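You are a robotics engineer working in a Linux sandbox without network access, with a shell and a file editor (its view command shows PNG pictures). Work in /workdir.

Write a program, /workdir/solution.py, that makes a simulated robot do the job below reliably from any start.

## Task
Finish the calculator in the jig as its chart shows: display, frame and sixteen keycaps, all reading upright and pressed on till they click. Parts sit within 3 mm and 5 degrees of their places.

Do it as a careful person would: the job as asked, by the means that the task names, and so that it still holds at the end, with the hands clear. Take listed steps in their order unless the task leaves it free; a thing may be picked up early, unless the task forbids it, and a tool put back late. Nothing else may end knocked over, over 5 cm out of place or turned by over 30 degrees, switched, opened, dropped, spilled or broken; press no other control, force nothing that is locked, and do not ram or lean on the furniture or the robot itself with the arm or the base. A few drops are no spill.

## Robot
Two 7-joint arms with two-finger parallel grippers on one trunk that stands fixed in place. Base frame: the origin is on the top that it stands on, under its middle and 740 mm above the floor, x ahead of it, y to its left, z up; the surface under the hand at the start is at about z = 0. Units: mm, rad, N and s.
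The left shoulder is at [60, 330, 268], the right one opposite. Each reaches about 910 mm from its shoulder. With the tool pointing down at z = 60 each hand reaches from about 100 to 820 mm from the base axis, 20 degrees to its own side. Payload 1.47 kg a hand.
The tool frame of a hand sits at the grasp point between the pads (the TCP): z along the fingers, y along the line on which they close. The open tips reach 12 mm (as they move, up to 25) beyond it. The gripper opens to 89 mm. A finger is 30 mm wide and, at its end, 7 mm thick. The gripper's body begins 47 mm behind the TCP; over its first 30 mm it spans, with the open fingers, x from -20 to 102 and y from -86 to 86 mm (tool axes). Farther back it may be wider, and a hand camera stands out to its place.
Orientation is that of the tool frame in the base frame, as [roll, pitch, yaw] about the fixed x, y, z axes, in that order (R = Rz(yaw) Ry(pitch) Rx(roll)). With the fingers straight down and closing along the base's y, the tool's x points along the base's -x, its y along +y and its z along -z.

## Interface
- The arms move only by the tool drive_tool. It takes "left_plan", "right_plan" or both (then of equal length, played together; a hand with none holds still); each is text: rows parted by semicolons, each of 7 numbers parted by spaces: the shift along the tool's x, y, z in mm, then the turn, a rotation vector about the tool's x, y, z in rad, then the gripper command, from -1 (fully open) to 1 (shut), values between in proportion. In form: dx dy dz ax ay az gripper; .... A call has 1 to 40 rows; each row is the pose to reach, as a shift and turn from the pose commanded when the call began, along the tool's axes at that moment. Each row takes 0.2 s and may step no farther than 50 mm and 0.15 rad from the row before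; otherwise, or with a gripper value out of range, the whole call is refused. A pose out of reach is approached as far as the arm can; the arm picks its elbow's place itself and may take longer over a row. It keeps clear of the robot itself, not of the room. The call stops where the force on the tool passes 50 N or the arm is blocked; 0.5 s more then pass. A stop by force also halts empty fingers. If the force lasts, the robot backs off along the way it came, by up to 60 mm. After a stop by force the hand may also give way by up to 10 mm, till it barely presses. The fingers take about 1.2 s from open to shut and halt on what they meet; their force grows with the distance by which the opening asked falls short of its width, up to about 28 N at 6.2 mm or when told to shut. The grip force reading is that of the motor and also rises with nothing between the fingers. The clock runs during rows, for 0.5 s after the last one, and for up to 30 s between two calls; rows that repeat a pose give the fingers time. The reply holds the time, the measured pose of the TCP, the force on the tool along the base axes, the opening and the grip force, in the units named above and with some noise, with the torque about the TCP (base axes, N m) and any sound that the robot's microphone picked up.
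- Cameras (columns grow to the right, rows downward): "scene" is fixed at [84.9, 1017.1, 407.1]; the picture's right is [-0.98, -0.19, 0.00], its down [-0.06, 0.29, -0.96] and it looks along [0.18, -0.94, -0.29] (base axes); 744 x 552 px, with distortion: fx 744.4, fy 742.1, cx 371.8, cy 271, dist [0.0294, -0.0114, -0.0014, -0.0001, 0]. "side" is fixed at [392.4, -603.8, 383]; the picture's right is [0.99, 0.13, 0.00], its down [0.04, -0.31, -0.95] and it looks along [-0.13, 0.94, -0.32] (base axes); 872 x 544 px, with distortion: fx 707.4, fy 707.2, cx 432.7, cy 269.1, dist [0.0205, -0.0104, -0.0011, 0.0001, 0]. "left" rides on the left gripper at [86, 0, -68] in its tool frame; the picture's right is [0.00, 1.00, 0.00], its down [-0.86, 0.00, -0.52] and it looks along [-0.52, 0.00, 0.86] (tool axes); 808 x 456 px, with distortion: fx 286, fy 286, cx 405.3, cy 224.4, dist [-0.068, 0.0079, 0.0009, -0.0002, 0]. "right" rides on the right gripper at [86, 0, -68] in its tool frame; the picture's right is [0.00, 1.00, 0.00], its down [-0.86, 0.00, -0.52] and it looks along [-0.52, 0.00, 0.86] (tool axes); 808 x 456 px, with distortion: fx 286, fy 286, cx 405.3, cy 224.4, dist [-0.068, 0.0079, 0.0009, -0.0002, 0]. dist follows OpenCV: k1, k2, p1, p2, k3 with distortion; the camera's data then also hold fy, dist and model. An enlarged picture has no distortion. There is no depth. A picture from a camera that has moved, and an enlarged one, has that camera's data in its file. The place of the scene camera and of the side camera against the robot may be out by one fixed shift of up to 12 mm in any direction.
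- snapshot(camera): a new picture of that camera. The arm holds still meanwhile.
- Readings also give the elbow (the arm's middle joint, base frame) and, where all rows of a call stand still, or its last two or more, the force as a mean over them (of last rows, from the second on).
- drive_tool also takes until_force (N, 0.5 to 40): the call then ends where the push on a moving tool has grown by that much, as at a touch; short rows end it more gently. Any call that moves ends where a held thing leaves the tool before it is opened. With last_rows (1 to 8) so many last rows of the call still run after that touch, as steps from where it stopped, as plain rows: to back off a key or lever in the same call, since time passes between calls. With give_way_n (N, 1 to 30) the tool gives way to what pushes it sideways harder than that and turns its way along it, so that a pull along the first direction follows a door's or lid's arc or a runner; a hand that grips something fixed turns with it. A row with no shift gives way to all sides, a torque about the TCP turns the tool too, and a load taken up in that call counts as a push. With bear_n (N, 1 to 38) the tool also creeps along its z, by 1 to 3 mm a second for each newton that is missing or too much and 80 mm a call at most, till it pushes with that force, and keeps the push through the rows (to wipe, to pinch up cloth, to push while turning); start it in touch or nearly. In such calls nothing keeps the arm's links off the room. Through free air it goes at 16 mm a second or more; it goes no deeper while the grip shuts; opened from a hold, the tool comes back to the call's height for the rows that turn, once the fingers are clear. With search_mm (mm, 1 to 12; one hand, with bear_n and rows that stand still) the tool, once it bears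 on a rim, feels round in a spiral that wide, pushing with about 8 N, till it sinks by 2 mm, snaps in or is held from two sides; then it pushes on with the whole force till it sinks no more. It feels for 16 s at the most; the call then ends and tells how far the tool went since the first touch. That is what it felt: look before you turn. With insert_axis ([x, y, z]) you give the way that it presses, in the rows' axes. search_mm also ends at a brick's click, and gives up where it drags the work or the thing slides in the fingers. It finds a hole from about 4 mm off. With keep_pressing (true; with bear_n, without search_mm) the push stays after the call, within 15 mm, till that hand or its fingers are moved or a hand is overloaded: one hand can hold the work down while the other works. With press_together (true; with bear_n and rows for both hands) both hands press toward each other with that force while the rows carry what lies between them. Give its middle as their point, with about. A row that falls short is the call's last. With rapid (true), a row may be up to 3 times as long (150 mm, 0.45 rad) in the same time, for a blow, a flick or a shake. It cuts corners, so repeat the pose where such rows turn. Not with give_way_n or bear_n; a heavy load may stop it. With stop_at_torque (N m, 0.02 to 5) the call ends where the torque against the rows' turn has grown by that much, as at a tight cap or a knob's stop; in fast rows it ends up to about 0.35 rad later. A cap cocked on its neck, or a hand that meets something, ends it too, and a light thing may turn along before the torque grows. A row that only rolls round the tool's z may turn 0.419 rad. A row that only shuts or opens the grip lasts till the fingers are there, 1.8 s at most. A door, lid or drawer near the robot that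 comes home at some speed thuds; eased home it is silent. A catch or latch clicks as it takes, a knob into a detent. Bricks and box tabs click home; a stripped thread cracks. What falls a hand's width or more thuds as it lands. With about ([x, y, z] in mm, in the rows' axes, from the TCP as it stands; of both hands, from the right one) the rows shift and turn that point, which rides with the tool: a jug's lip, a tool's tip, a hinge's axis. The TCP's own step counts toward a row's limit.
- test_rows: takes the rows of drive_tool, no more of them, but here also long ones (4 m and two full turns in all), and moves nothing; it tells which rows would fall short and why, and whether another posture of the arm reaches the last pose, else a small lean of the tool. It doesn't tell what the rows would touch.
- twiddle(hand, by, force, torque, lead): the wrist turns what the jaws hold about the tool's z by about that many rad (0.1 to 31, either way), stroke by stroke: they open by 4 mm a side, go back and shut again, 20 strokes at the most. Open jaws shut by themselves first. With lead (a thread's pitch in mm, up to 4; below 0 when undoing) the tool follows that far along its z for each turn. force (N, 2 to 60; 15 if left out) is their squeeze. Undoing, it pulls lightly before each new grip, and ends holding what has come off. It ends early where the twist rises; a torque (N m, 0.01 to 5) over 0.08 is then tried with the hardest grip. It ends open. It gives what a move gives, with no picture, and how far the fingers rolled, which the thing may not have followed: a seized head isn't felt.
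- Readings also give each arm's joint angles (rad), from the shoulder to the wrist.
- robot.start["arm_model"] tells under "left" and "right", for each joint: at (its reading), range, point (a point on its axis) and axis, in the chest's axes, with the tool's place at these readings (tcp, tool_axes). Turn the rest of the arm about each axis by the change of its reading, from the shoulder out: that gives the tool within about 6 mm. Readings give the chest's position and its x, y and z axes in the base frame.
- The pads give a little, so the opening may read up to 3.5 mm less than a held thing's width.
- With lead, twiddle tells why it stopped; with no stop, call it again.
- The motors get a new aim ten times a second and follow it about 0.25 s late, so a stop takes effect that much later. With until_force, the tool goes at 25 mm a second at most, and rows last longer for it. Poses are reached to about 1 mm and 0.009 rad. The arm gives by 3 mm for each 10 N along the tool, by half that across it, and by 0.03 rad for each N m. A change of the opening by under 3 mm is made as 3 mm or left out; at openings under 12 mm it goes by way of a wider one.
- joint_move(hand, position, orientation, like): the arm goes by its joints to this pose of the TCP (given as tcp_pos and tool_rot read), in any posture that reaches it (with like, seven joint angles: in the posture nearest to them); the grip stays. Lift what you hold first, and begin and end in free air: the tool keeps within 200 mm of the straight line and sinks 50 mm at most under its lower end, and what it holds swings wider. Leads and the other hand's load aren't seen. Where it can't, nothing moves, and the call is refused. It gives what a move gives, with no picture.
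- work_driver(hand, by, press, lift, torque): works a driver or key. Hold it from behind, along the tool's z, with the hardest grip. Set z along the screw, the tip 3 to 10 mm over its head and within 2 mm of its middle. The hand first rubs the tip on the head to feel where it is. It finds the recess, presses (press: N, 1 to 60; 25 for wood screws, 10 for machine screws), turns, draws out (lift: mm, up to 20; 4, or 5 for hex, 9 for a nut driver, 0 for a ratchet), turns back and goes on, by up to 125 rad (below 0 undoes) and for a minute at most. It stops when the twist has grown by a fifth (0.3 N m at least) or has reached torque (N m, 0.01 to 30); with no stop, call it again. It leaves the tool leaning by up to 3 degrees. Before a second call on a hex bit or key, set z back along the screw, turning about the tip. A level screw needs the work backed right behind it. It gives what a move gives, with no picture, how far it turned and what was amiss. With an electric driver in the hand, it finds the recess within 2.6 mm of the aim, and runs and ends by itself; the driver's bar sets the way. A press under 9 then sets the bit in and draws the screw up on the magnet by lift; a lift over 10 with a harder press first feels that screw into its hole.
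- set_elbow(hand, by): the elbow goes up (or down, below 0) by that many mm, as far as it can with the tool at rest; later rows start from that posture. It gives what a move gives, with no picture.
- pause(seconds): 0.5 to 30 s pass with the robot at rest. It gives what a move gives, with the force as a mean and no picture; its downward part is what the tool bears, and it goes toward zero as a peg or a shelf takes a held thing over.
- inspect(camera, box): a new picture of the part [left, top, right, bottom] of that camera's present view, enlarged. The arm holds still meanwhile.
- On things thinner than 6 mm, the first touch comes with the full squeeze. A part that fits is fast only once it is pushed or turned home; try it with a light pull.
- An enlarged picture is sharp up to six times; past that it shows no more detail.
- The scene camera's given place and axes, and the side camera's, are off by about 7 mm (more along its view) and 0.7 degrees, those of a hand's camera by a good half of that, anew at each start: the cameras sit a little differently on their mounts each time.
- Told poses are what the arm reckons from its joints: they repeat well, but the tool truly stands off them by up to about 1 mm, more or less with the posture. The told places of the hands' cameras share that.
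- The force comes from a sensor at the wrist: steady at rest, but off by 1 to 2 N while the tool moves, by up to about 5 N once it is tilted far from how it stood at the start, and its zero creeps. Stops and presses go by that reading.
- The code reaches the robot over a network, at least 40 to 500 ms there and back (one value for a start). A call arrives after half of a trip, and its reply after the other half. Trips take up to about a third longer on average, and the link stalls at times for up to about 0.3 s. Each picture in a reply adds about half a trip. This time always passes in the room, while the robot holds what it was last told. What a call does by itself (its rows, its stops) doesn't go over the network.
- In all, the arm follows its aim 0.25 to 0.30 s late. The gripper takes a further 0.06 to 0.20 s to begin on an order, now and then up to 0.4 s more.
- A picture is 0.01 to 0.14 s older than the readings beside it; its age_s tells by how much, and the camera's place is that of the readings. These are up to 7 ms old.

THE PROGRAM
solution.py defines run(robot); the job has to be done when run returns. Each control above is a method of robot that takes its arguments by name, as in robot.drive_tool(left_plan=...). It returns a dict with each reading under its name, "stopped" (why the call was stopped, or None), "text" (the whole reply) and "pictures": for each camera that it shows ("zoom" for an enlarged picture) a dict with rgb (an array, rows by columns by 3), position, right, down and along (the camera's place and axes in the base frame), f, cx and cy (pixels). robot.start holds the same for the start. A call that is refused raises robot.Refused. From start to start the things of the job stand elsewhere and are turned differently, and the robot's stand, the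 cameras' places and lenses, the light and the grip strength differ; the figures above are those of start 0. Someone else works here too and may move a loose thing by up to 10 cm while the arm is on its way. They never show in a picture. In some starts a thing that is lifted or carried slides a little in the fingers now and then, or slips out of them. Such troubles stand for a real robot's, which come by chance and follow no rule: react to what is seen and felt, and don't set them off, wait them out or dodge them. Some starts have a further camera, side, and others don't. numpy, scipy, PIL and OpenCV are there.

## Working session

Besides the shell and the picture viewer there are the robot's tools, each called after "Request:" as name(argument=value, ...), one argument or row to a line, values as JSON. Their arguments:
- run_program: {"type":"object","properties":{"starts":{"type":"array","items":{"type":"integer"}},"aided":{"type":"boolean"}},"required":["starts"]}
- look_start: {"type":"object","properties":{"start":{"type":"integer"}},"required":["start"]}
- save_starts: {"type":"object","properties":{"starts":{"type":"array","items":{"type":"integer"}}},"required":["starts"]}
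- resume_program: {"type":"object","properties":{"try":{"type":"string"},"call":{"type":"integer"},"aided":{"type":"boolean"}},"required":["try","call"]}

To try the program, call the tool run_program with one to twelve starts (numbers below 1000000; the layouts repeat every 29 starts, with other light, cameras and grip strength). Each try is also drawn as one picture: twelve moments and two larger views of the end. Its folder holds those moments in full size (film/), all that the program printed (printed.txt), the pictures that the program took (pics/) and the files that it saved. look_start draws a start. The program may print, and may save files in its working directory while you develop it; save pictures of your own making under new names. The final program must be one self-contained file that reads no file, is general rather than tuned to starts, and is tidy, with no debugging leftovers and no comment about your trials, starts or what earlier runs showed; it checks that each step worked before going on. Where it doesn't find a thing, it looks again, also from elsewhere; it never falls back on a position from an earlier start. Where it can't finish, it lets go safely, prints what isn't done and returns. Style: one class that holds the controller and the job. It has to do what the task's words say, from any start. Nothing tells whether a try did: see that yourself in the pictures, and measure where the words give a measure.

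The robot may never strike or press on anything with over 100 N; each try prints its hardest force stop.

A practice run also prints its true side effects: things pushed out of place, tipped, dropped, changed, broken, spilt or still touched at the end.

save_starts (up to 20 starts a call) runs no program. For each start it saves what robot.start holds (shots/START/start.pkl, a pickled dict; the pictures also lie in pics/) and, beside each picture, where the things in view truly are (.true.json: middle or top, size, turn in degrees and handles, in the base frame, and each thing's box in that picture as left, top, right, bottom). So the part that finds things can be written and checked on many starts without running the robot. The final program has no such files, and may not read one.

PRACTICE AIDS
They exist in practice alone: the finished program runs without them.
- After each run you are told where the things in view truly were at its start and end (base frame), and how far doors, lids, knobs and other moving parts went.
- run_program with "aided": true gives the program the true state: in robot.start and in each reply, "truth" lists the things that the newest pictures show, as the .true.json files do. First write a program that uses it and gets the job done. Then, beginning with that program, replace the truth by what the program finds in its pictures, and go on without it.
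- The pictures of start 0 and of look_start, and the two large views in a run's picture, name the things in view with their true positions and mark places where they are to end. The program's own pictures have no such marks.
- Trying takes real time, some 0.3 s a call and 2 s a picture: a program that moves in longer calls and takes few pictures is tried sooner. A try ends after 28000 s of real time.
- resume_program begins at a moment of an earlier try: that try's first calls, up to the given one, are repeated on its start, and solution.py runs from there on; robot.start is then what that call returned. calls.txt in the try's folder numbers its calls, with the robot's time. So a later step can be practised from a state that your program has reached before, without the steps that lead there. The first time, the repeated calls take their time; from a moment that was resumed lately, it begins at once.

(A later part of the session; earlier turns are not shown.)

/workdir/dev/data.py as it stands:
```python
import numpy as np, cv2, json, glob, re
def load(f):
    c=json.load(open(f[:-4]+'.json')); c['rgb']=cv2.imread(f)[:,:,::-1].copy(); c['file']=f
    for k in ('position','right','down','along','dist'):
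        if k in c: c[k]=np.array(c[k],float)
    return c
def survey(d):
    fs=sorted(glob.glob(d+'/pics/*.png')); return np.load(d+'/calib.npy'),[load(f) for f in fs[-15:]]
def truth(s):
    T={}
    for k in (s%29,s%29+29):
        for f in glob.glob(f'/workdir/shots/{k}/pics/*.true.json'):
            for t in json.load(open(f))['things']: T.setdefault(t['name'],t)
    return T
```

```bash
cd /workdir && sed -n 330,601p dev/vision.py; sed -n 280,332p dev/job.py
```

```text
                key = KEYPAD[scores.argmax()]
                score, pose = fit(view, PATTERNS[key], pose)
            else:
                found.append((score, key, pose))
    keys = {}
    for score, key, pose in sorted(found, key=lambda entry: -entry[0]):
        apart = all(np.linalg.norm(pose[:2, 3] - other[:2, 3]) > 15 for other in keys.values())
        if score > 0.8 and apart and key not in keys:
            keys[key] = pose
    return keys


def label_contrast(view, pose):
    """How much lettering shows where the display has its label, under the screen."""
    return abs(np.diff(grey(colours(view, carry(pose, plane((-12, -9), (-8.5, 9), 0.25)))), axis=1)).mean()


def read_long_part(view, name, low, high):
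    """The pose of the display or the frame, by name, if it lies on the table within a rectangle."""
    best, found = 0.76, {}
    for rough in scan(view, PATTERNS[name], low, high, SIZE[name][2], np.arange(0, PI, PI / 36), 1.5, 0.4)[:4]:
        pat = looks_of(name, view, rough)
        pose = max((rough @ level(x, y, 0) for x in range(-8, 9, 2) for y in range(-8, 9, 2)),
                   key=lambda moved: match(view, pat, moved))
        for _ in range(2):
            score, pose = fit(view, looks_of(name, view, pose), pose)
        if name == "display":
            pose = max((pose, pose @ level(3.8, 0, 0, PI)), key=lambda turned: label_contrast(view, turned))
            score, pose = fit(view, looks_of(name, view, pose), pose)
        if score > best:
            best, found = score, {name: pose}
    return found


def read_parts(view, name, low, high):
    """The poses of the named part and of the keys around it within a rectangle."""
    return read_keys(view, low, high) | ({} if name in KEYPAD else read_long_part(view, name, low, high))


def stem_spot(view, point):
    """Where the red stem near this point stands by the picture, or None."""
    for _ in range(3):
        grid = plane(point[:2] - 7, point[:2] + 7, 0.25, point[2])
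        weight = np.clip((red(colours(view, grid)) - 0.2) / 0.2, 0, 1)
        if not 15 < weight.sum() / 16 < 90:
            return None
        point = (grid * weight[..., None]).sum((0, 1)) / weight.sum()
    return point


def edge_map(view, blur):
    """At each pixel the edge's direction as a complex number of twice its angle, and up to 1 long."""
    image = np.sqrt(np.maximum(view.rgb, 0))
    slope = cv2.Sobel(image, cv2.CV_32F, 1, 0) + 1j * cv2.Sobel(image, cv2.CV_32F, 0, 1)
    turns = (slope ** 2).sum(-1) / ((abs(slope) ** 2).sum(-1) + 3)
    both = cv2.GaussianBlur(np.dstack([turns.real, turns.imag]).astype(np.float32), (0, 0), blur)
    both[[0, -1]] = both[:, [0, -1]] = 0
    return both.view(np.complex64)[..., 0]


def outline_match(views, maps, size, middles, turns):
    """How well the visible edges of boxes with these middles and rotations lie on edges in the views."""
    corners = middles[:, None] + (CORNERS * (np.array(size) - 0.4)) @ turns.transpose(0, 2, 1)
    along = np.linspace(0.12, 0.88, 6, dtype=np.float32)
    total = 0
    for view, edge in zip(views, maps):
        eye = np.einsum("nj,njk->nk", view.pose[:3, 3] - middles, turns) / size
        shown = (eye[:, None] * CORNERS[EDGES].sum(1)).max(-1) > 0.5
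        pixels = project(view, corners).astype(np.float32).view(np.complex64)[..., 0]
        start, run = pixels[:, EDGES[:, 0]], pixels[:, EDGES[:, 1]] - pixels[:, EDGES[:, 0]]
        spots = start[..., None] + run[..., None] * along + (0.5 + 0.5j)
        found = edge[np.clip(spots.imag.astype(int), 0, edge.shape[0] - 1),
                     np.clip(spots.real.astype(int), 0, edge.shape[1] - 1)].mean(-1)
        length = abs(run) + 1e-3
        total = total - (shown * (found * run.conj() ** 2).real / length).sum(1) / (shown * length).sum(1)
    return total / len(views)


def key_colour(name, rgb):
    r, g, b = np.moveaxis(rgb, -1, 0)
    if name.isdigit():
        light = rgb.min(-1)
        return light / np.percentile(light, 99)
    return np.clip(2 * (r - b if name == "C" else b - r) / (r + b + 20), 0, 1) * (g > 0.3 * r)


def scale_at(view, point):
    """Pixels to the mm."""
    return view.focal[0] / np.linalg.norm(point - view.pose[:3, 3])


def colour_match(views, name, spots):
    """How much a key's colour shows around each spot in all the views."""
    total = 0
    for view in views:
        scale = scale_at(view, spots.mean(0))
        tone = cv2.dilate(key_colour(name, view.rgb).astype(np.float32), np.ones((int(2 * scale) | 1,) * 2))
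        tone = cv2.GaussianBlur(tone, (0, 0), 3.5 * scale)
        total = total + map_coordinates(tone, project(view, spots).T[::-1], order=0)
    return total / len(views)


def rough_boxes(views, name, spots, rng, count=40000):
    """Many guesses at a fallen part's middle and rotation, near those spots where its looks show."""
    if name in KEYPAD:
        best = spots[np.argsort(-colour_match(views, name, spots))[:600]]
        return rng.choice(best, count) + rng.normal(0, 1, (count, 3)), Rotation.random(count, rng).as_matrix()
    low, high, yaws = spots.min(0)[:2], spots.max(0)[:2], np.arange(0, PI, PI / 30)
    flat, on_edge = level(0, 0, -SIZE[name][2] / 2), rigid(-UP * SIZE[name][0] / 2, spin(y=PI / 2))
    ways = ((name, flat), (name + " bar", flat), (name + " bar", on_edge))
    seen = [pose @ under for view, z, (looks, under) in product(views, (14, 28, 42), ways)
            for pose in scan(view, PATTERNS[looks], low, high, z, yaws, 2.5, 0.25)[:2]]
    poses = rng.choice(np.array(seen + [rigid(spots.mean(0))]), count)
    leans = Rotation.from_rotvec(rng.normal(0, (0.17, 0.2, 0.06), (count, 3))).as_matrix()
    return poses[:, :3, 3] + rng.normal(0, 3.5, (count, 3)), poses[:, :3, :3] @ leans


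def find_box(views, name, spots):
    """The match and the middle's pose of the box of a part's size, at one of the spots, that fits the views best."""
    size, rng, free = SIZE[name], np.random.default_rng(0), cKDTree(spots)
    middles, turns = rough_boxes(views, name, spots, rng)
    levers = np.maximum(np.roll(size, 1), np.roll(size, 2)) / 2

    def rated(middles, turns):
        allowed = np.isfinite(free.query(middles, distance_upper_bound=3.5)[0])
        return allowed * outline_match(views, maps, size, middles, turns)

    for blur, kept, tries, rounds in ((1.6, 500, 8, 10), (0.9, 120, 12, 10), (0.4, 30, 24, 14)):
        maps = [edge_map(view, blur * scale_at(view, spots.mean(0))) for view in views]
        scores = rated(middles, turns)
        best = np.argsort(-scores)[:kept]
        scores, middles, turns = scores[best], middles[best], turns[best]
        for stride in np.geomspace(blur, blur / 3, rounds):
            shifts, swings = rng.normal(0, stride, (2, kept * tries, 3))
            moved = np.repeat(middles, tries, 0) + shifts
            turned = np.repeat(turns, tries, 0) @ Rotation.from_rotvec(swings / levers).as_matrix()
            new = rated(moved, turned)
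            pick = new.reshape(kept, tries).argmax(1) + tries * np.arange(kept)
            better = new[pick] > scores
            scores[better], middles[better], turns[better] = (array[pick[better]] for array in (new, moved, turned))
    return scores.max(), rigid(middles[scores.argmax()], turns[scores.argmax()])


def face_match(views, pat, pose):
    """The best match of a pattern on a face among the views that see the face."""
    best = 0.0
    for view in views:
        eye = carry(np.linalg.inv(pose), view.pose[:3, 3])
        if eye[2] > 0.15 * np.linalg.norm(eye):
            shifts = plane((-1.6, -1.6), (1.6, 1.6), 0.8).reshape(-1, 3)
            best = max(best, *(match(view, pat, pose @ rigid(shift)) for shift in shifts))
    return best


def top_of(views, name, box):
    """The pose of a found box's top face: the one that looks most like the part's top and least like its underside."""
    rise, over = level(0, 0, SIZE[name][2] / 2), rigid((0, 0, 0), spin(x=PI))
    top = PATTERNS["frame face" if name == "frame" else name]
    underside = PATTERNS["key underside" if name in KEYPAD else name + " underside"]
    turns = [level(0, 0, 0, yaw) for yaw in np.arange(0, 2 * PI, PI / 2 if name in KEYPAD else PI)]
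    return max((box @ rise, box @ over @ rise), key=lambda face: max(
        face_match(views, top, face @ turn) for turn in turns) - face_match(views, underside, face))


def tool_pose(position, heading, pitch=0.0):
    """Fingers down with the camera toward heading; a positive pitch raises the camera."""
    return rigid(position, spin(z=heading) @ np.diag([1.0, -1.0, -1.0]) @ spin(y=pitch))


def tip_reach(opening):
    return np.sqrt(55 ** 2 - (opening / 2 - 9) ** 2) - 30


def box_points(low, high, spacing):
    """Points over the surface of a box."""
    axes = [np.linspace(a, b, int(np.ceil((b - a) / spacing)) + 1) for a, b in zip(low, high)]
    points = np.stack(np.meshgrid(*axes), -1).reshape(-1, 3)
    return points[((points == low) | (points == high)).any(1)]


@cache
def finger_points(opening):
    inner, tip = opening / 2, tip_reach(opening)
    finger = np.vstack([box_points((-15, inner, tip - 11), (15, inner + 7, tip), 4),
                        box_points((-15, inner, -15), (15, inner + 13, tip - 11), 10),
                        box_points((-18, inner, -45), (18, inner + 28, -15), 20)])
    return np.vstack([finger, finger * (1, -1, 1)])


@cache
def hand_points(opening):
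    """The surface of the gripper, its camera and the wrist, in the tool's axes."""
    links = 55 + 0.35 * opening
    return np.vstack([finger_points(opening),
                      box_points((-20, -links, -75), (20, links, -45), 22),
                      box_points((-27, -52, -85), (27, 52, -45), 22),
                      box_points((-55, -52, -280), (40, 52, -85), 33),
                      box_points((66, -20, -90), (104, 20, -47), 20),
                      box_points((40, -15, -150), (80, 15, -90), 30)])


def block(pose, low, high):
    """An obstacle: a box between two corners in the axes of a pose."""
    return np.linalg.inv(pose @ rigid(np.add(low, high) / 2)), np.subtract(high, low) / 2


def part_block(name, pose):
    x, y, z = SIZE[name]
    return block(pose, (-x / 2, -y / 2, -z), (x / 2, y / 2, 0))


def part_points(name, spacing=10):
    x, y, z = SIZE[name]
    return box_points((-x / 2, -y / 2, -z), (x / 2, y / 2, 0), spacing)


def middle_of(name, pose):
    return carry(pose, (0, 0, -SIZE[name][2] / 2))


def lies_flat(name, pose):
    return pose[2, 2] > 0.99 and abs(pose[2, 3] - SIZE[name][2]) < 2.5


def upper_face(name, pose, eased):
    """In a part's own axes, the pose of its face that looks most nearly up, with a share of its tilt taken off."""
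    turns = [spin(x=quarter * PI / 2) for quarter in range(4)] + [spin(y=PI / 2), spin(y=-PI / 2)]
    turn = max(turns, key=lambda rotation: pose[2, :3] @ rotation[:, 2])
    turn, height = spin(*eased * np.cross(turn[:, 2], pose[2, :3])) @ turn, abs(turn[:, 2]) @ SIZE[name]
    return rigid((turn[:, 2] * height - UP * SIZE[name][2]) / 2, turn)


def make_grasp(name, face, turn, pitch, slide, bite, gap):
    """A part's pose in the tool when taken over a face at this turn, lean, shift along the pads and depth."""
    tips = face @ level(0, 0, -bite, turn) @ tool_pose((slide, 0, 0), 0, pitch)
    width = abs(tips[:3, 1]) @ SIZE[name]
    return SimpleNamespace(name=name, width=width, opening=width + gap, looks=None,
                           pose=np.linalg.inv(tips @ rigid((0, 0, -tip_reach(width)))))


def pad_area(grasp):
    """How much of the part's sides the pads cover: the lesser of the two areas."""
    size, axis = SIZE[grasp.name], abs(grasp.pose[1, :3]).argmax()
    sides = np.roll(SIDES, axis + 1, -1) - UP / 2
    x, _, z = np.moveaxis(carry(grasp.pose, sides * size), -1, 0)
    return ((abs(x) < 15) & (z < tip_reach(grasp.width))).mean((1, 2)).min() * np.prod(size) / size[axis]


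def release_lean(grasp):
    """The hand's lean that brings a held part nearest to upright, and the tilt that is left."""
    x, y, z = top = grasp.pose[:3, 2]
    if abs(y) > 0.8:
        lean = tool_pose((0, 0, 0), 0) @ rigid((0, 0, 0), spin(x=-0.5 * np.sign(y)))
    else:
        lean = tool_pose((0, 0, 0), 0, np.clip(np.arctan2(x, -z), -0.65, 0.9))
    return lean, np.arccos(np.clip(lean[2, :3] @ top, -1, 1))


def backed_off(tool, rise=35):
    return tool @ rigid((0, 0, rise / tool[2, 2]))


def clearance(points, blocks):
    """The least distance from the points to the blocks and to the robot itself; below 0 inside."""
    least = np.linalg.norm(np.minimum(points - KEPT_CLEAR[0], (np.inf, np.inf, 0)), axis=1).min() - KEPT_CLEAR[1]
    for inverse, half in blocks:
        out = abs(inverse[:3, :3] @ points.T + inverse[:3, 3:]) - half[:, None]
        least = min(least, (np.linalg.norm(np.maximum(out, 0), axis=0) + np.minimum(out.max(0), 0)).min())
    for axis, radius, height in POSTS:
        out = np.maximum(np.linalg.norm(points[:, :2] - axis, axis=1) - radius, points[:, 2] - height)
        least = min(least, out.min())
    return least
                self.note(read_keys(self.close_view(plane(low - 10, high + 10, 10, 13)), low, high))

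    def look_all_round(self, name, spot):
        """Looks from four sides for a part near a spot, however it has come to lie."""
        reach = 75 if name in KEYPAD else 100
        low, high = spot[:2] - reach, spot[:2] + reach
        place = self.open_ground((spot[0], spot[1], 150))
        twists = np.array([2.4, 0.8, -0.8, -2.4]) * np.copysign(1, self.twist(self.tool()))
        self.opening = 88.9
        views = [self.close_view(plane(low, high, 25, 20)) for twist in twists
                 if self.travel(tool_pose(place, self.bearing(place) + twist))]
        for one, other in combinations([read_parts(view, name, low, high) for view in views], 2):
            self.note({part: pose for part, pose in one.items()
                       if part in other and np.linalg.norm(pose[:3, 3] - other[part][:3, 3]) < 2})
        if len(views) > 1 and not (name in KEYPAD and name in self.loose):
            score, box = find_box(views, name, self.resting_places(name, low, high))
            pose = top_of(views, name, box)
            flat = name in self.loose and pose[2, 2] > 0.9 and box[2, 3] < SIZE[name][2] / 2 + 2.2
            if score > (0.6 if name in KEYPAD else 0.64) and not flat:
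                self.loose[name] = pose

    def resting_places(self, name, low, high):
        """Where within a rectangle a part's middle may lie: on the table or the jig, apart from like parts."""
        spots = np.vstack([plane(low, high, 2.5, z).reshape(-1, 3) for z in np.arange(7, 48, 2.5)])
        gap, height = self.off_jig(spots), spots[:, 2]
        spots = spots[np.where(gap > 12, height < 23, (height > 26) | (gap > 0))]
        for part, pose in (self.loose | {part: self.seat(part) for part in self.seated}).items():
            if name not in (part, "frame") and (part in KEYPAD) == (name in KEYPAD):
                inverse, half = part_block(part, pose)
                spots = spots[(abs(carry(inverse, spots)) - half).max(1) > 4]
        return spots

    def locate(self, name):
        """Makes sure that a loose part's place is known, looking ever farther from where it was missed."""
        spot = self.missed.pop(name, None)
        if name not in self.loose and spot is not None:
            self.look_all_round(name, spot)
        for side in (1, -1):
            if name not in self.loose:
                self.survey(side)
        places = carry(self.board, plane((-130, -210), (150, 210), 140).reshape(-1, 3))
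        for place in sorted(places, key=lambda at: np.linalg.norm(at - (self.board[:3, 3] if spot is None else spot))):
            if name not in self.loose:
                self.look_all_round(name, place)
        return name in self.loose

    def look_closely(self, grasp):
        """Measures a part on the table, and its neighbours, from just above; tells whether the grasp still suits."""
        name = grasp.name
        planned = self.loose.pop(name)
        spot, reach = planned[:2, 3], 32 if name in KEYPAD else 50
        if name in KEYPAD:
            view = self.close_view(plane(spot - 40, spot + 40, 10, 13))
```

```bash
cd /workdir && cat dev/vision.py dev/job.py > solution.py && cp solution.py dev/final_v7.py && cp dev/job.py dev/job_v7.py && cp dev/vision.py dev/vision_v7.py && awk 'length>120' solution.py | wc -l && python3 -c "import solution" && python3 -m pyflakes solution.py 2>&1 | head; md5sum solution.py
```

```text
0
python3.13: No module named pyflakes
67d5b3c203ef7e6fbb076cc0cf2bc5e1  solution.py
```

Request:
run_program(
  starts=[224,225,226,227,228,229,230,231,232,233,234,248],
)

```text
start 224: the program ran to its end; ended at 815 s after 463 calls; force stops 0; side effects: none; picture: runs/040_start224/film.png
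truly, at the start (base frame, mm): display module middle [474.0, 442.0, 6.0], turned -95.0 degrees; display frame middle [114.0, 130.0, 7.0], turned 159.0 degrees; seven keycap middle [172.0, 492.0, 7.0], turned 40.0 degrees; eight keycap middle [282.0, 88.0, 7.0], turned 81.0 degrees; nine keycap middle [183.0, 212.0, 7.0], turned -127.0 degrees; divide keycap middle [343.0, 67.0, 7.0], turned 124.0 degrees; four keycap middle [402.0, 90.0, 7.0], turned -52.0 degrees; five keycap middle [202.0, 432.0, 7.0], turned -119.0 degrees; six keycap middle [415.0, 425.0, 7.0], turned 100.0 degrees; times keycap middle [323.0, 390.0, 7.0], turned 162.0 degrees; one keycap middle [208.0, 72.0, 7.0], turned 162.0 degrees; two keycap middle [286.0, 447.0, 7.0], turned 108.0 degrees; three keycap middle [393.0, 531.0, 7.0], turned 22.0 degrees; minus keycap middle [256.0, 498.0, 7.0], turned -107.0 degrees; clear keycap middle [260.0, 409.0, 7.0], turned 177.0 degrees; zero keycap middle [377.0, 399.0, 7.0], turned -85.0 degrees
truly, at the end (base frame, mm): display module middle [408.0, 270.0, 27.0], turned -90.0 degrees; display frame middle [408.0, 270.0, 28.0], turned 90.0 degrees; seven keycap middle [352.0, 312.0, 32.0], turned -90.0 degrees; eight keycap middle [352.0, 284.0, 32.0], turned -90.0 degrees; nine keycap middle [352.0, 256.0, 32.0], turned -90.0 degrees; divide keycap middle [352.0, 228.0, 32.0], turned -89.0 degrees; four keycap middle [323.0, 312.0, 32.0], turned -90.0 degrees; five keycap middle [323.0, 284.0, 32.0], turned -90.0 degrees; six keycap middle [323.0, 256.0, 32.0], turned -90.0 degrees; times keycap middle [323.0, 228.0, 32.0], turned -90.0 degrees; one keycap middle [294.0, 312.0, 32.0], turned -90.0 degrees; two keycap middle [294.0, 284.0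, 32.0], turned -90.0 degrees; three keycap middle [294.0, 256.0, 32.0], turned -90.0 degrees; minus keycap middle [294.0, 228.0, 32.0], turned -90.0 degrees; clear keycap middle [265.0, 312.0, 32.0], turned -91.0 degrees; zero keycap middle [265.0, 284.0, 32.0], turned -90.0 degrees
Slipped from the fingers: 8
Slipped from the fingers: /
The calculator is finished.

start 225: the program ran to its end; ended at 534 s after 386 calls; force stops 0; side effects: none; picture: runs/040_start225/film.png
truly, at the start (base frame, mm): display module middle [139.0, 142.0, 6.0], turned -174.0 degrees; display frame middle [417.0, -82.0, 7.0], turned -173.0 degrees; seven keycap middle [484.0, 11.0, 7.0], turned -141.0 degrees; eight keycap middle [165.0, 205.0, 7.0], turned -76.0 degrees; nine keycap middle [220.0, -11.0, 7.0], turned -107.0 degrees; divide keycap middle [547.0, -99.0, 7.0], turned -104.0 degrees; four keycap middle [266.0, 263.0, 7.0], turned -43.0 degrees; five keycap middle [388.0, 344.0, 7.0], turned -44.0 degrees; six keycap middle [367.0, -14.0, 7.0], turned -156.0 degrees; times keycap middle [356.0, 239.0, 7.0], turned 46.0 degrees; one keycap middle [113.0, -21.0, 7.0], turned 17.0 degrees; two keycap middle [499.0, 121.0, 7.0], turned 178.0 degrees; three keycap middle [314.0, -45.0, 7.0], turned 112.0 degrees; minus keycap middle [493.0, 254.0, 7.0], turned -138.0 degrees; clear keycap middle [171.0, -114.0, 7.0], turned 101.0 degrees; zero keycap middle [343.0, 291.0, 7.0], turned -160.0 degrees
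truly, at the end (base frame, mm): display module middle [408.0, 120.0, 27.0], turned -90.0 degrees; display frame middle [408.0, 120.0, 28.0], turned 90.0 degrees; seven keycap middle [352.0, 162.0, 32.0], turned -91.0 degrees; eight keycap middle [352.0, 134.0, 32.0], turned -90.0 degrees; nine keycap middle [352.0, 106.0, 32.0], turned -90.0 degrees; divide keycap middle [352.0, 78.0, 32.0], turned -89.0 degrees; four keycap middle [323.0, 162.0, 32.0], turned -90.0 degrees; five keycap middle [323.0, 134.0, 32.0], turned -90.0 degrees; six keycap middle [323.0, 106.0, 32.0], turned -90.0 degrees; times keycap middle [323.0, 78.0, 32.0], turned -90.0 degrees; one keycap middle [294.0, 162.0, 32.0], turned -90.0 degrees; two keycap middle [294.0, 134.0, 32.0], turned -90.0 degrees; three keycap middle [294.0, 106.0, 32.0], turned -90.0 degrees; minus keycap middle [294.0, 78.0, 32.0], turned -90.0 degrees; clear keycap middle [265.0, 162.0, 32.0], turned -90.0 degrees; zero keycap middle [265.0, 134.0, 32.0], turned -90.0 degrees
The calculator is finished.

start 226: the program ran to its end; ended at 630 s after 431 calls; force stops 0; side effects: none; picture: runs/040_start226/film.png
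truly, at the start (base frame, mm): display module middle [466.0, 328.0, 6.0], turned 89.0 degrees; display frame middle [410.0, -6.0, 7.0], turned -176.0 degrees; seven keycap middle [492.0, 192.0, 7.0], turned -152.0 degrees; eight keycap middle [259.0, 17.0, 7.0], turned 47.0 degrees; nine keycap middle [97.0, 238.0, 7.0], turned 104.0 degrees; divide keycap middle [470.0, -63.0, 7.0], turned 141.0 degrees; four keycap middle [244.0, 340.0, 7.0], turned -49.0 degrees; five keycap middle [121.0, 79.0, 7.0], turned 32.0 degrees; six keycap middle [310.0, 383.0, 7.0], turned -148.0 degrees; times keycap middle [281.0, 76.0, 7.0], turned 78.0 degrees; one keycap middle [162.0, 124.0, 7.0], turned -162.0 degrees; two keycap middle [200.0, 323.0, 7.0], turned -66.0 degrees; three keycap middle [216.0, 389.0, 7.0], turned 131.0 degrees; minus keycap middle [157.0, 276.0, 7.0], turned -144.0 degrees; clear keycap middle [315.0, 304.0, 7.0], turned 144.0 degrees; zero keycap middle [367.0, 312.0, 7.0], turned 76.0 degrees
truly, at the end (base frame, mm): display module middle [408.0, 170.0, 27.0], turned -90.0 degrees; display frame middle [408.0, 170.0, 28.0], turned 90.0 degrees; seven keycap middle [352.0, 212.0, 32.0], turned -91.0 degrees; eight keycap middle [352.0, 184.0, 32.0], turned -90.0 degrees; nine keycap middle [352.0, 156.0, 32.0], turned -89.0 degrees; divide keycap middle [352.0, 128.0, 32.0], turned -90.0 degrees; four keycap middle [323.0, 212.0, 32.0], turned -90.0 degrees; five keycap middle [323.0, 184.0, 32.0], turned -90.0 degrees; six keycap middle [323.0, 156.0, 32.0], turned -90.0 degrees; times keycap middle [323.0, 128.0, 32.0], turned -90.0 degrees; one keycap middle [294.0, 212.0, 32.0], turned -90.0 degrees; two keycap middle [294.0, 184.0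, 32.0], turned -90.0 degrees; three keycap middle [294.0, 156.0, 32.0], turned -90.0 degrees; minus keycap middle [294.0, 128.0, 32.0], turned -90.0 degrees; clear keycap middle [265.0, 212.0, 32.0], turned -90.0 degrees; zero keycap middle [265.0, 184.0, 32.0], turned -90.0 degrees
The calculator is finished.

start 227: the program ran to its end; ended at 690 s after 447 calls; force stops 0; side effects: none; picture: runs/040_start227/film.png
truly, at the start (base frame, mm): display module middle [450.0, 608.0, 6.0], turned -128.0 degrees; display frame middle [450.0, 203.0, 7.0], turned 109.0 degrees; seven keycap middle [115.0, 502.0, 7.0], turned 123.0 degrees; eight keycap middle [104.0, 242.0, 7.0], turned -42.0 degrees; nine keycap middle [161.0, 223.0, 7.0], turned -97.0 degrees; divide keycap middle [179.0, 337.0, 7.0], turned 19.0 degrees; four keycap middle [449.0, 498.0, 7.0], turned 142.0 degrees; five keycap middle [473.0, 328.0, 7.0], turned 77.0 degrees; six keycap middle [281.0, 490.0, 7.0], turned -146.0 degrees; times keycap middle [294.0, 247.0, 7.0], turned -131.0 degrees; one keycap middle [107.0, 184.0, 7.0], turned -166.0 degrees; two keycap middle [249.0, 208.0, 7.0], turned -90.0 degrees; three keycap middle [395.0, 472.0, 7.0], turned -136.0 degrees; minus keycap middle [332.0, 566.0, 7.0], turned -170.0 degrees; clear keycap middle [356.0, 204.0, 7.0], turned -56.0 degrees; zero keycap middle [253.0, 619.0, 7.0], turned -76.0 degrees
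truly, at the end (base frame, mm): display module middle [408.0, 371.0, 27.0], turned -90.0 degrees; display frame middle [408.0, 371.0, 28.0], turned 90.0 degrees; seven keycap middle [352.0, 412.0, 32.0], turned -90.0 degrees; eight keycap middle [352.0, 384.0, 32.0], turned -90.0 degrees; nine keycap middle [352.0, 356.0, 32.0], turned -90.0 degrees; divide keycap middle [352.0, 328.0, 32.0], turned -90.0 degrees; four keycap middle [323.0, 412.0, 32.0], turned -90.0 degrees; five keycap middle [323.0, 384.0, 32.0], turned -91.0 degrees; six keycap middle [323.0, 356.0, 32.0], turned -90.0 degrees; times keycap middle [323.0, 328.0, 32.0], turned -90.0 degrees; one keycap middle [294.0, 412.0, 32.0], turned -90.0 degrees; two keycap middle [294.0, 384.0, 32.0], turned -90.0 degrees; three keycap middle [294.0, 356.0, 32.0], turned -90.0 degrees; minus keycap middle [294.0, 328.0, 32.0], turned -90.0 degrees; clear keycap middle [265.0, 412.0, 32.0], turned -90.0 degrees; zero keycap middle [265.0, 384.0, 32.0], turned -90.0 degrees
The calculator is finished.

start 228: the program ran to its end; ended at 576 s after 429 calls; force stops 0; side effects: none; picture: runs/040_start228/film.png
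truly, at the start (base frame, mm): display module middle [442.0, 507.0, 6.0], turned -86.0 degrees; display frame middle [489.0, 192.0, 7.0], turned -92.0 degrees; seven keycap middle [338.0, 599.0, 7.0], turned -90.0 degrees; eight keycap middle [507.0, 525.0, 7.0], turned -145.0 degrees; nine keycap middle [508.0, 373.0, 7.0], turned -13.0 degrees; divide keycap middle [264.0, 239.0, 7.0], turned 143.0 degrees; four keycap middle [548.0, 101.0, 7.0], turned -174.0 degrees; five keycap middle [93.0, 469.0, 7.0], turned -17.0 degrees; six keycap middle [221.0, 516.0, 7.0], turned -9.0 degrees; times keycap middle [91.0, 214.0, 7.0], turned -68.0 degrees; one keycap middle [212.0, 563.0, 7.0], turned -102.0 degrees; two keycap middle [179.0, 270.0, 7.0], turned -149.0 degrees; three keycap middle [262.0, 514.0, 7.0], turned -163.0 degrees; minus keycap middle [139.0, 445.0, 7.0], turned -140.0 degrees; clear keycap middle [340.0, 225.0, 7.0], turned 16.0 degrees; zero keycap middle [181.0, 436.0, 7.0], turned 137.0 degrees
truly, at the end (base frame, mm): display module middle [408.0, 370.0, 27.0], turned -90.0 degrees; display frame middle [408.0, 370.0, 28.0], turned -90.0 degrees; seven keycap middle [352.0, 412.0, 32.0], turned -90.0 degrees; eight keycap middle [352.0, 384.0, 32.0], turned -90.0 degrees; nine keycap middle [352.0, 356.0, 32.0], turned -90.0 degrees; divide keycap middle [352.0, 328.0, 32.0], turned -90.0 degrees; four keycap middle [323.0, 412.0, 32.0], turned -90.0 degrees; five keycap middle [323.0, 384.0, 32.0], turned -90.0 degrees; six keycap middle [323.0, 356.0, 32.0], turned -90.0 degrees; times keycap middle [323.0, 328.0, 32.0], turned -90.0 degrees; one keycap middle [294.0, 412.0, 32.0], turned -90.0 degrees; two keycap middle [294.0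, 384.0, 32.0], turned -91.0 degrees; three keycap middle [294.0, 356.0, 32.0], turned -90.0 degrees; minus keycap middle [294.0, 328.0, 32.0], turned -90.0 degrees; clear keycap middle [265.0, 412.0, 32.0], turned -90.0 degrees; zero keycap middle [265.0, 384.0, 32.0], turned -91.0 degrees
The calculator is finished.

start 229: the program ran to its end; ended at 852 s after 497 calls; force stops 0; side effects: none; picture: runs/040_start229/film.png
truly, at the start (base frame, mm): display module middle [449.0, 341.0, 6.0], turned -52.0 degrees; display frame middle [483.0, 2.0, 7.0], turned 87.0 degrees; seven keycap middle [341.0, 361.0, 7.0], turned -138.0 degrees; eight keycap middle [375.0, -35.0, 7.0], turned -113.0 degrees; nine keycap middle [313.0, 55.0, 7.0], turned 147.0 degrees; divide keycap middle [159.0, 360.0, 7.0], turned 21.0 degrees; four keycap middle [81.0, 89.0, 7.0], turned 46.0 degrees; five keycap middle [379.0, 308.0, 7.0], turned 88.0 degrees; six keycap middle [251.0, 300.0, 7.0], turned 34.0 degrees; times keycap middle [170.0, 46.0, 7.0], turned 20.0 degrees; one keycap middle [259.0, 11.0, 7.0], turned -152.0 degrees; two keycap middle [404.0, 6.0, 7.0], turned 61.0 degrees; three keycap middle [182.0, 141.0, 7.0], turned 1.0 degrees; minus keycap middle [156.0, 274.0, 7.0], turned 165.0 degrees; clear keycap middle [180.0, -34.0, 7.0], turned 20.0 degrees; zero keycap middle [183.0, 315.0, 7.0], turned 106.0 degrees
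truly, at the end (base frame, mm): display module middle [408.0, 170.0, 27.0], turned -90.0 degrees; display frame middle [408.0, 170.0, 28.0], turned -90.0 degrees; seven keycap middle [352.0, 212.0, 32.0], turned -90.0 degrees; eight keycap middle [352.0, 184.0, 32.0], turned -90.0 degrees; nine keycap middle [352.0, 156.0, 32.0], turned -90.0 degrees; divide keycap middle [352.0, 128.0, 32.0], turned -90.0 degrees; four keycap middle [323.0, 212.0, 32.0], turned -90.0 degrees; five keycap middle [323.0, 184.0, 32.0], turned -90.0 degrees; six keycap middle [323.0, 156.0, 32.0], turned -90.0 degrees; times keycap middle [323.0, 128.0, 32.0], turned -90.0 degrees; one keycap middle [294.0, 212.0, 32.0], turned -91.0 degrees; two keycap middle [294.0, 184.0, 32.0], turned -90.0 degrees; three keycap middle [294.0, 156.0, 32.0], turned -90.0 degrees; minus keycap middle [294.0, 128.0, 32.0], turned -90.0 degrees; clear keycap middle [265.0, 212.0, 32.0], turned -90.0 degrees; zero keycap middle [265.0, 184.0, 32.0], turned -90.0 degrees
Slipped from the fingers: 4
The calculator is finished.

start 230: the program ran to its end; ended at 679 s after 417 calls; force stops 0; side effects: none; picture: runs/040_start230/film.png
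truly, at the start (base frame, mm): display module middle [362.0, 341.0, 6.0], turned 12.0 degrees; display frame middle [438.0, -53.0, 7.0], turned -93.0 degrees; seven keycap middle [276.0, 325.0, 7.0], turned 42.0 degrees; eight keycap middle [284.0, -119.0, 7.0], turned 27.0 degrees; nine keycap middle [136.0, 90.0, 7.0], turned 70.0 degrees; divide keycap middle [372.0, -34.0, 7.0], turned -8.0 degrees; four keycap middle [412.0, -140.0, 7.0], turned -153.0 degrees; five keycap middle [31.0, 125.0, 7.0], turned 11.0 degrees; six keycap middle [289.0, -9.0, 7.0], turned 107.0 degrees; times keycap middle [188.0, 244.0, 7.0], turned -148.0 degrees; one keycap middle [101.0, 31.0, 7.0], turned -60.0 degrees; two keycap middle [337.0, 9.0, 7.0], turned -36.0 degrees; three keycap middle [316.0, 231.0, 7.0], turned -113.0 degrees; minus keycap middle [69.0, 202.0, 7.0], turned -14.0 degrees; clear keycap middle [206.0, -94.0, 7.0], turned 139.0 degrees; zero keycap middle [393.0, 265.0, 7.0], turned -120.0 degrees
truly, at the end (base frame, mm): display module middle [358.0, 120.0, 27.0], turned -90.0 degrees; display frame middle [358.0, 120.0, 28.0], turned 90.0 degrees; seven keycap middle [302.0, 162.0, 32.0], turned -90.0 degrees; eight keycap middle [302.0, 134.0, 32.0], turned -90.0 degrees; nine keycap middle [302.0, 106.0, 32.0], turned -89.0 degrees; divide keycap middle [302.0, 78.0, 32.0], turned -90.0 degrees; four keycap middle [273.0, 162.0, 32.0], turned -90.0 degrees; five keycap middle [273.0, 134.0, 32.0], turned -90.0 degrees; six keycap middle [273.0, 106.0, 32.0], turned -90.0 degrees; times keycap middle [273.0, 78.0, 32.0], turned -91.0 degrees; one keycap middle [244.0, 162.0, 32.0], turned -90.0 degrees; two keycap middle [244.0, 134.0, 32.0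], turned -90.0 degrees; three keycap middle [244.0, 106.0, 32.0], turned -89.0 degrees; minus keycap middle [244.0, 78.0, 32.0], turned -90.0 degrees; clear keycap middle [215.0, 162.0, 32.0], turned -90.0 degrees; zero keycap middle [215.0, 134.0, 32.0], turned -90.0 degrees
The calculator is finished.

start 231: the program ran to its end; ended at 760 s after 467 calls; force stops 0; side effects: none; picture: runs/040_start231/film.png
truly, at the start (base frame, mm): display module middle [415.0, 641.0, 6.0], turned -92.0 degrees; display frame middle [451.0, 289.0, 7.0], turned -99.0 degrees; seven keycap middle [503.0, 464.0, 7.0], turned 40.0 degrees; eight keycap middle [131.0, 400.0, 7.0], turned 177.0 degrees; nine keycap middle [199.0, 212.0, 7.0], turned 114.0 degrees; divide keycap middle [353.0, 224.0, 7.0], turned 75.0 degrees; four keycap middle [270.0, 320.0, 7.0], turned 90.0 degrees; five keycap middle [234.0, 630.0, 7.0], turned -91.0 degrees; six keycap middle [214.0, 344.0, 7.0], turned 129.0 degrees; times keycap middle [109.0, 503.0, 7.0], turned 45.0 degrees; one keycap middle [508.0, 413.0, 7.0], turned 136.0 degrees; two keycap middle [279.0, 685.0, 7.0], turned -167.0 degrees; three keycap middle [127.0, 613.0, 7.0], turned 84.0 degrees; minus keycap middle [487.0, 657.0, 7.0], turned 180.0 degrees; clear keycap middle [394.0, 226.0, 7.0], turned 176.0 degrees; zero keycap middle [384.0, 349.0, 7.0], turned -14.0 degrees
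truly, at the end (base frame, mm): display module middle [408.0, 470.0, 27.0], turned -90.0 degrees; display frame middle [408.0, 470.0, 28.0], turned 90.0 degrees; seven keycap middle [352.0, 512.0, 32.0], turned -90.0 degrees; eight keycap middle [352.0, 484.0, 32.0], turned -90.0 degrees; nine keycap middle [352.0, 456.0, 32.0], turned -90.0 degrees; divide keycap middle [352.0, 428.0, 32.0], turned -89.0 degrees; four keycap middle [323.0, 512.0, 32.0], turned -90.0 degrees; five keycap middle [323.0, 484.0, 32.0], turned -90.0 degrees; six keycap middle [323.0, 456.0, 32.0], turned -90.0 degrees; times keycap middle [323.0, 428.0, 32.0], turned -90.0 degrees; one keycap middle [294.0, 512.0, 32.0], turned -90.0 degrees; two keycap middle [294.0, 484.0, 32.0], turned -90.0 degrees; three keycap middle [294.0, 456.0, 32.0], turned -90.0 degrees; minus keycap middle [294.0, 428.0, 32.0], turned -90.0 degrees; clear keycap middle [265.0, 512.0, 32.0], turned -90.0 degrees; zero keycap middle [265.0, 484.0, 32.0], turned -90.0 degrees
The calculator is finished.

start 232: the program ran to its end; ended at 645 s after 415 calls; force stops 0; side effects: none; picture: runs/040_start232/film.png
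truly, at the start (base frame, mm): display module middle [477.0, 355.0, 6.0], turned 62.0 degrees; display frame middle [477.0, -14.0, 7.0], turned -87.0 degrees; seven keycap middle [138.0, 226.0, 7.0], turned 8.0 degrees; eight keycap middle [138.0, 79.0, 7.0], turned 131.0 degrees; nine keycap middle [205.0, 371.0, 7.0], turned -93.0 degrees; divide keycap middle [189.0, 203.0, 7.0], turned -43.0 degrees; four keycap middle [136.0, 267.0, 7.0], turned -174.0 degrees; five keycap middle [403.0, 302.0, 7.0], turned -178.0 degrees; six keycap middle [290.0, 355.0, 7.0], turned 154.0 degrees; times keycap middle [505.0, 181.0, 7.0], turned 163.0 degrees; one keycap middle [243.0, 16.0, 7.0], turned -77.0 degrees; two keycap middle [313.0, 285.0, 7.0], turned -30.0 degrees; three keycap middle [187.0, 287.0, 7.0], turned -32.0 degrees; minus keycap middle [337.0, 38.0, 7.0], turned 155.0 degrees; clear keycap middle [301.0, -43.0, 7.0], turned 42.0 degrees; zero keycap middle [334.0, 325.0, 7.0], turned -80.0 degrees
truly, at the end (base frame, mm): display module middle [408.0, 170.0, 27.0], turned -90.0 degrees; display frame middle [408.0, 170.0, 28.0], turned -90.0 degrees; seven keycap middle [352.0, 212.0, 32.0], turned -90.0 degrees; eight keycap middle [352.0, 184.0, 32.0], turned -90.0 degrees; nine keycap middle [352.0, 156.0, 32.0], turned -89.0 degrees; divide keycap middle [352.0, 128.0, 32.0], turned -90.0 degrees; four keycap middle [323.0, 212.0, 32.0], turned -90.0 degrees; five keycap middle [323.0, 184.0, 32.0], turned -90.0 degrees; six keycap middle [323.0, 156.0, 32.0], turned -90.0 degrees; times keycap middle [323.0, 128.0, 32.0], turned -90.0 degrees; one keycap middle [294.0, 212.0, 32.0], turned -90.0 degrees; two keycap middle [294.0, 184.0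, 32.0], turned -90.0 degrees; three keycap middle [294.0, 156.0, 32.0], turned -90.0 degrees; minus keycap middle [294.0, 128.0, 32.0], turned -90.0 degrees; clear keycap middle [265.0, 212.0, 32.0], turned -90.0 degrees; zero keycap middle [265.0, 184.0, 32.0], turned -90.0 degrees
The calculator is finished.

start 233: the program ran to its end; ended at 576 s after 389 calls; force stops 0; side effects: none; picture: runs/040_start233/film.png
truly, at the start (base frame, mm): display module middle [363.0, 606.0, 6.0], turned -99.0 degrees; display frame middle [347.0, 334.0, 7.0], turned 166.0 degrees; seven keycap middle [194.0, 579.0, 7.0], turned -4.0 degrees; eight keycap middle [285.0, 231.0, 7.0], turned -153.0 degrees; nine keycap middle [236.0, 285.0, 7.0], turned 95.0 degrees; divide keycap middle [446.0, 307.0, 7.0], turned 139.0 degrees; four keycap middle [203.0, 475.0, 7.0], turned -73.0 degrees; five keycap middle [287.0, 696.0, 7.0], turned -88.0 degrees; six keycap middle [205.0, 345.0, 7.0], turned -104.0 degrees; times keycap middle [400.0, 265.0, 7.0], turned -46.0 degrees; one keycap middle [185.0, 241.0, 7.0], turned -89.0 degrees; two keycap middle [482.0, 362.0, 7.0], turned 103.0 degrees; three keycap middle [89.0, 647.0, 7.0], turned -174.0 degrees; minus keycap middle [438.0, 352.0, 7.0], turned 121.0 degrees; clear keycap middle [308.0, 272.0, 7.0], turned -88.0 degrees; zero keycap middle [469.0, 577.0, 7.0], turned 81.0 degrees
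truly, at the end (base frame, mm): display module middle [408.0, 470.0, 27.0], turned -90.0 degrees; display frame middle [408.0, 470.0, 28.0], turned 90.0 degrees; seven keycap middle [352.0, 512.0, 32.0], turned -90.0 degrees; eight keycap middle [352.0, 484.0, 32.0], turned -90.0 degrees; nine keycap middle [352.0, 456.0, 32.0], turned -90.0 degrees; divide keycap middle [352.0, 428.0, 32.0], turned -90.0 degrees; four keycap middle [323.0, 512.0, 32.0], turned -90.0 degrees; five keycap middle [323.0, 484.0, 32.0], turned -90.0 degrees; six keycap middle [323.0, 456.0, 32.0], turned -90.0 degrees; times keycap middle [323.0, 428.0, 32.0], turned -90.0 degrees; one keycap middle [294.0, 512.0, 32.0], turned -90.0 degrees; two keycap middle [294.0, 484.0, 32.0], turned -90.0 degrees; three keycap middle [294.0, 456.0, 32.0], turned -90.0 degrees; minus keycap middle [294.0, 428.0, 32.0], turned -90.0 degrees; clear keycap middle [265.0, 513.0, 32.0], turned -90.0 degrees; zero keycap middle [265.0, 485.0, 32.0], turned -90.0 degrees
The calculator is finished.

start 234: the program ran to its end; ended at 674 s after 389 calls; force stops 0; side effects: none; picture: runs/040_start234/film.png
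truly, at the start (base frame, mm): display module middle [176.0, 731.0, 6.0], turned 159.0 degrees; display frame middle [446.0, 278.0, 7.0], turned -7.0 degrees; seven keycap middle [430.0, 599.0, 7.0], turned -86.0 degrees; eight keycap middle [293.0, 264.0, 7.0], turned 162.0 degrees; nine keycap middle [177.0, 269.0, 7.0], turned -7.0 degrees; divide keycap middle [486.0, 350.0, 7.0], turned -171.0 degrees; four keycap middle [341.0, 212.0, 7.0], turned 125.0 degrees; five keycap middle [364.0, 633.0, 7.0], turned -87.0 degrees; six keycap middle [303.0, 345.0, 7.0], turned 109.0 degrees; times keycap middle [318.0, 653.0, 7.0], turned 111.0 degrees; one keycap middle [112.0, 450.0, 7.0], turned -74.0 degrees; two keycap middle [442.0, 677.0, 7.0], turned 17.0 degrees; three keycap middle [250.0, 275.0, 7.0], turned 136.0 degrees; minus keycap middle [314.0, 606.0, 7.0], turned -166.0 degrees; clear keycap middle [357.0, 309.0, 7.0], turned 106.0 degrees; zero keycap middle [206.0, 639.0, 7.0], turned -57.0 degrees
truly, at the end (base frame, mm): display module middle [408.0, 470.0, 27.0], turned -90.0 degrees; display frame middle [408.0, 470.0, 28.0], turned -90.0 degrees; seven keycap middle [352.0, 512.0, 32.0], turned -90.0 degrees; eight keycap middle [352.0, 484.0, 32.0], turned -89.0 degrees; nine keycap middle [352.0, 456.0, 32.0], turned -90.0 degrees; divide keycap middle [352.0, 428.0, 32.0], turned -90.0 degrees; four keycap middle [323.0, 512.0, 32.0], turned -90.0 degrees; five keycap middle [323.0, 484.0, 32.0], turned -90.0 degrees; six keycap middle [323.0, 456.0, 32.0], turned -90.0 degrees; times keycap middle [323.0, 428.0, 32.0], turned -90.0 degrees; one keycap middle [294.0, 512.0, 32.0], turned -90.0 degrees; two keycap middle [294.0,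 484.0, 32.0], turned -90.0 degrees; three keycap middle [294.0, 456.0, 32.0], turned -90.0 degrees; minus keycap middle [294.0, 428.0, 32.0], turned -90.0 degrees; clear keycap middle [265.0, 512.0, 32.0], turned -90.0 degrees; zero keycap middle [265.0, 484.0, 32.0], turned -90.0 degrees
The calculator is finished.

start 248: the program ran to its end; ended at 818 s after 462 calls; force stops 0; side effects: none; picture: runs/040_start248/film.png
truly, at the start (base frame, mm): display module middle [349.0, 473.0, 6.0], turned 10.0 degrees; display frame middle [374.0, 6.0, 7.0], turned -106.0 degrees; seven keycap middle [270.0, 358.0, 7.0], turned -90.0 degrees; eight keycap middle [444.0, 281.0, 7.0], turned -97.0 degrees; nine keycap middle [446.0, 122.0, 7.0], turned 140.0 degrees; divide keycap middle [305.0, 421.0, 7.0], turned 114.0 degrees; four keycap middle [184.0, 96.0, 7.0], turned 114.0 degrees; five keycap middle [168.0, 442.0, 7.0], turned -140.0 degrees; six keycap middle [123.0, 114.0, 7.0], turned -63.0 degrees; times keycap middle [242.0, 107.0, 7.0], turned 83.0 degrees; two keycap middle [331.0, 341.0, 7.0], turned -109.0 degrees; three keycap middle [389.0, 413.0, 7.0], turned -93.0 degrees; minus keycap middle [88.0, 259.0, 7.0], turned 10.0 degrees; clear keycap middle [67.0, 217.0, 7.0], turned -143.0 degrees; zero keycap middle [164.0, 322.0, 7.0], turned 32.0 degrees; equals keycap middle [410.0, 370.0, 7.0], turned 53.0 degrees
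truly, at the end (base frame, mm): display module middle [358.0, 220.0, 27.0], turned -90.0 degrees; display frame middle [358.0, 220.0, 28.0], turned 90.0 degrees; seven keycap middle [302.0, 262.0, 32.0], turned -90.0 degrees; eight keycap middle [302.0, 234.0, 32.0], turned -90.0 degrees; nine keycap middle [302.0, 206.0, 32.0], turned -90.0 degrees; divide keycap middle [302.0, 178.0, 32.0], turned -89.0 degrees; four keycap middle [273.0, 262.0, 32.0], turned -90.0 degrees; five keycap middle [273.0, 234.0, 32.0], turned -90.0 degrees; six keycap middle [273.0, 206.0, 32.0], turned -90.0 degrees; times keycap middle [273.0, 178.0, 32.0], turned -90.0 degrees; one keycap middle [244.0, 262.0, 32.0], turned -90.0 degrees; two keycap middle [244.0, 234.0, 32.0], turned -90.0 degrees; three keycap middle [244.0, 206.0, 32.0], turned -90.0 degrees; minus keycap middle [244.0, 178.0, 32.0], turned -90.0 degrees; clear keycap middle [215.0, 262.0, 32.0], turned -90.0 degrees; zero keycap middle [215.0, 234.0, 32.0], turned -90.0 degrees
The calculator is finished.
```

```bash
cd /workdir && cat dev/endmont.py && python3 dev/endmont.py 040 && md5sum solution.py
```

```text
import sys,glob,os,numpy as np,cv2
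sys.path.insert(0,'/workdir/dev'); sys.path.insert(0,'/workdir')
from data import load
import solution as S
ims=[]
for d in sorted(glob.glob('/workdir/runs/%s_start*'%sys.argv[1])):
    f=sorted(glob.glob(d+'/pics/*_zoom.png'),key=lambda x:int(os.path.basename(x).split('_')[0]))[-1]
    v=S.camera_view(load(f),np.zeros(6),np.ones(3))
    c=v.pose[:3,3]+v.pose[:3,2]*((35-v.pose[2,3])/v.pose[2,2])
    g=S.plane(c[:2]-(115,90),c[:2]+(125,90),0.6,36)
    im=S.colours(v,g)[::-1,::-1].clip(0,255).astype(np.uint8).copy()
    cv2.putText(im,d.split('start')[1],(2,16),0,0.6,(255,255,0),2); ims.append(im)
ims=[i[:400,:300] for i in ims]
ims+=[np.zeros_like(ims[0])]*(-len(ims)%6)
cv2.imwrite('/tmp/end.png',np.vstack([np.hstack(ims[i:i+6]) for i in range(0,len(ims),6)])[:,:,::-1])
67d5b3c203ef7e6fbb076cc0cf2bc5e1  solution.py
```

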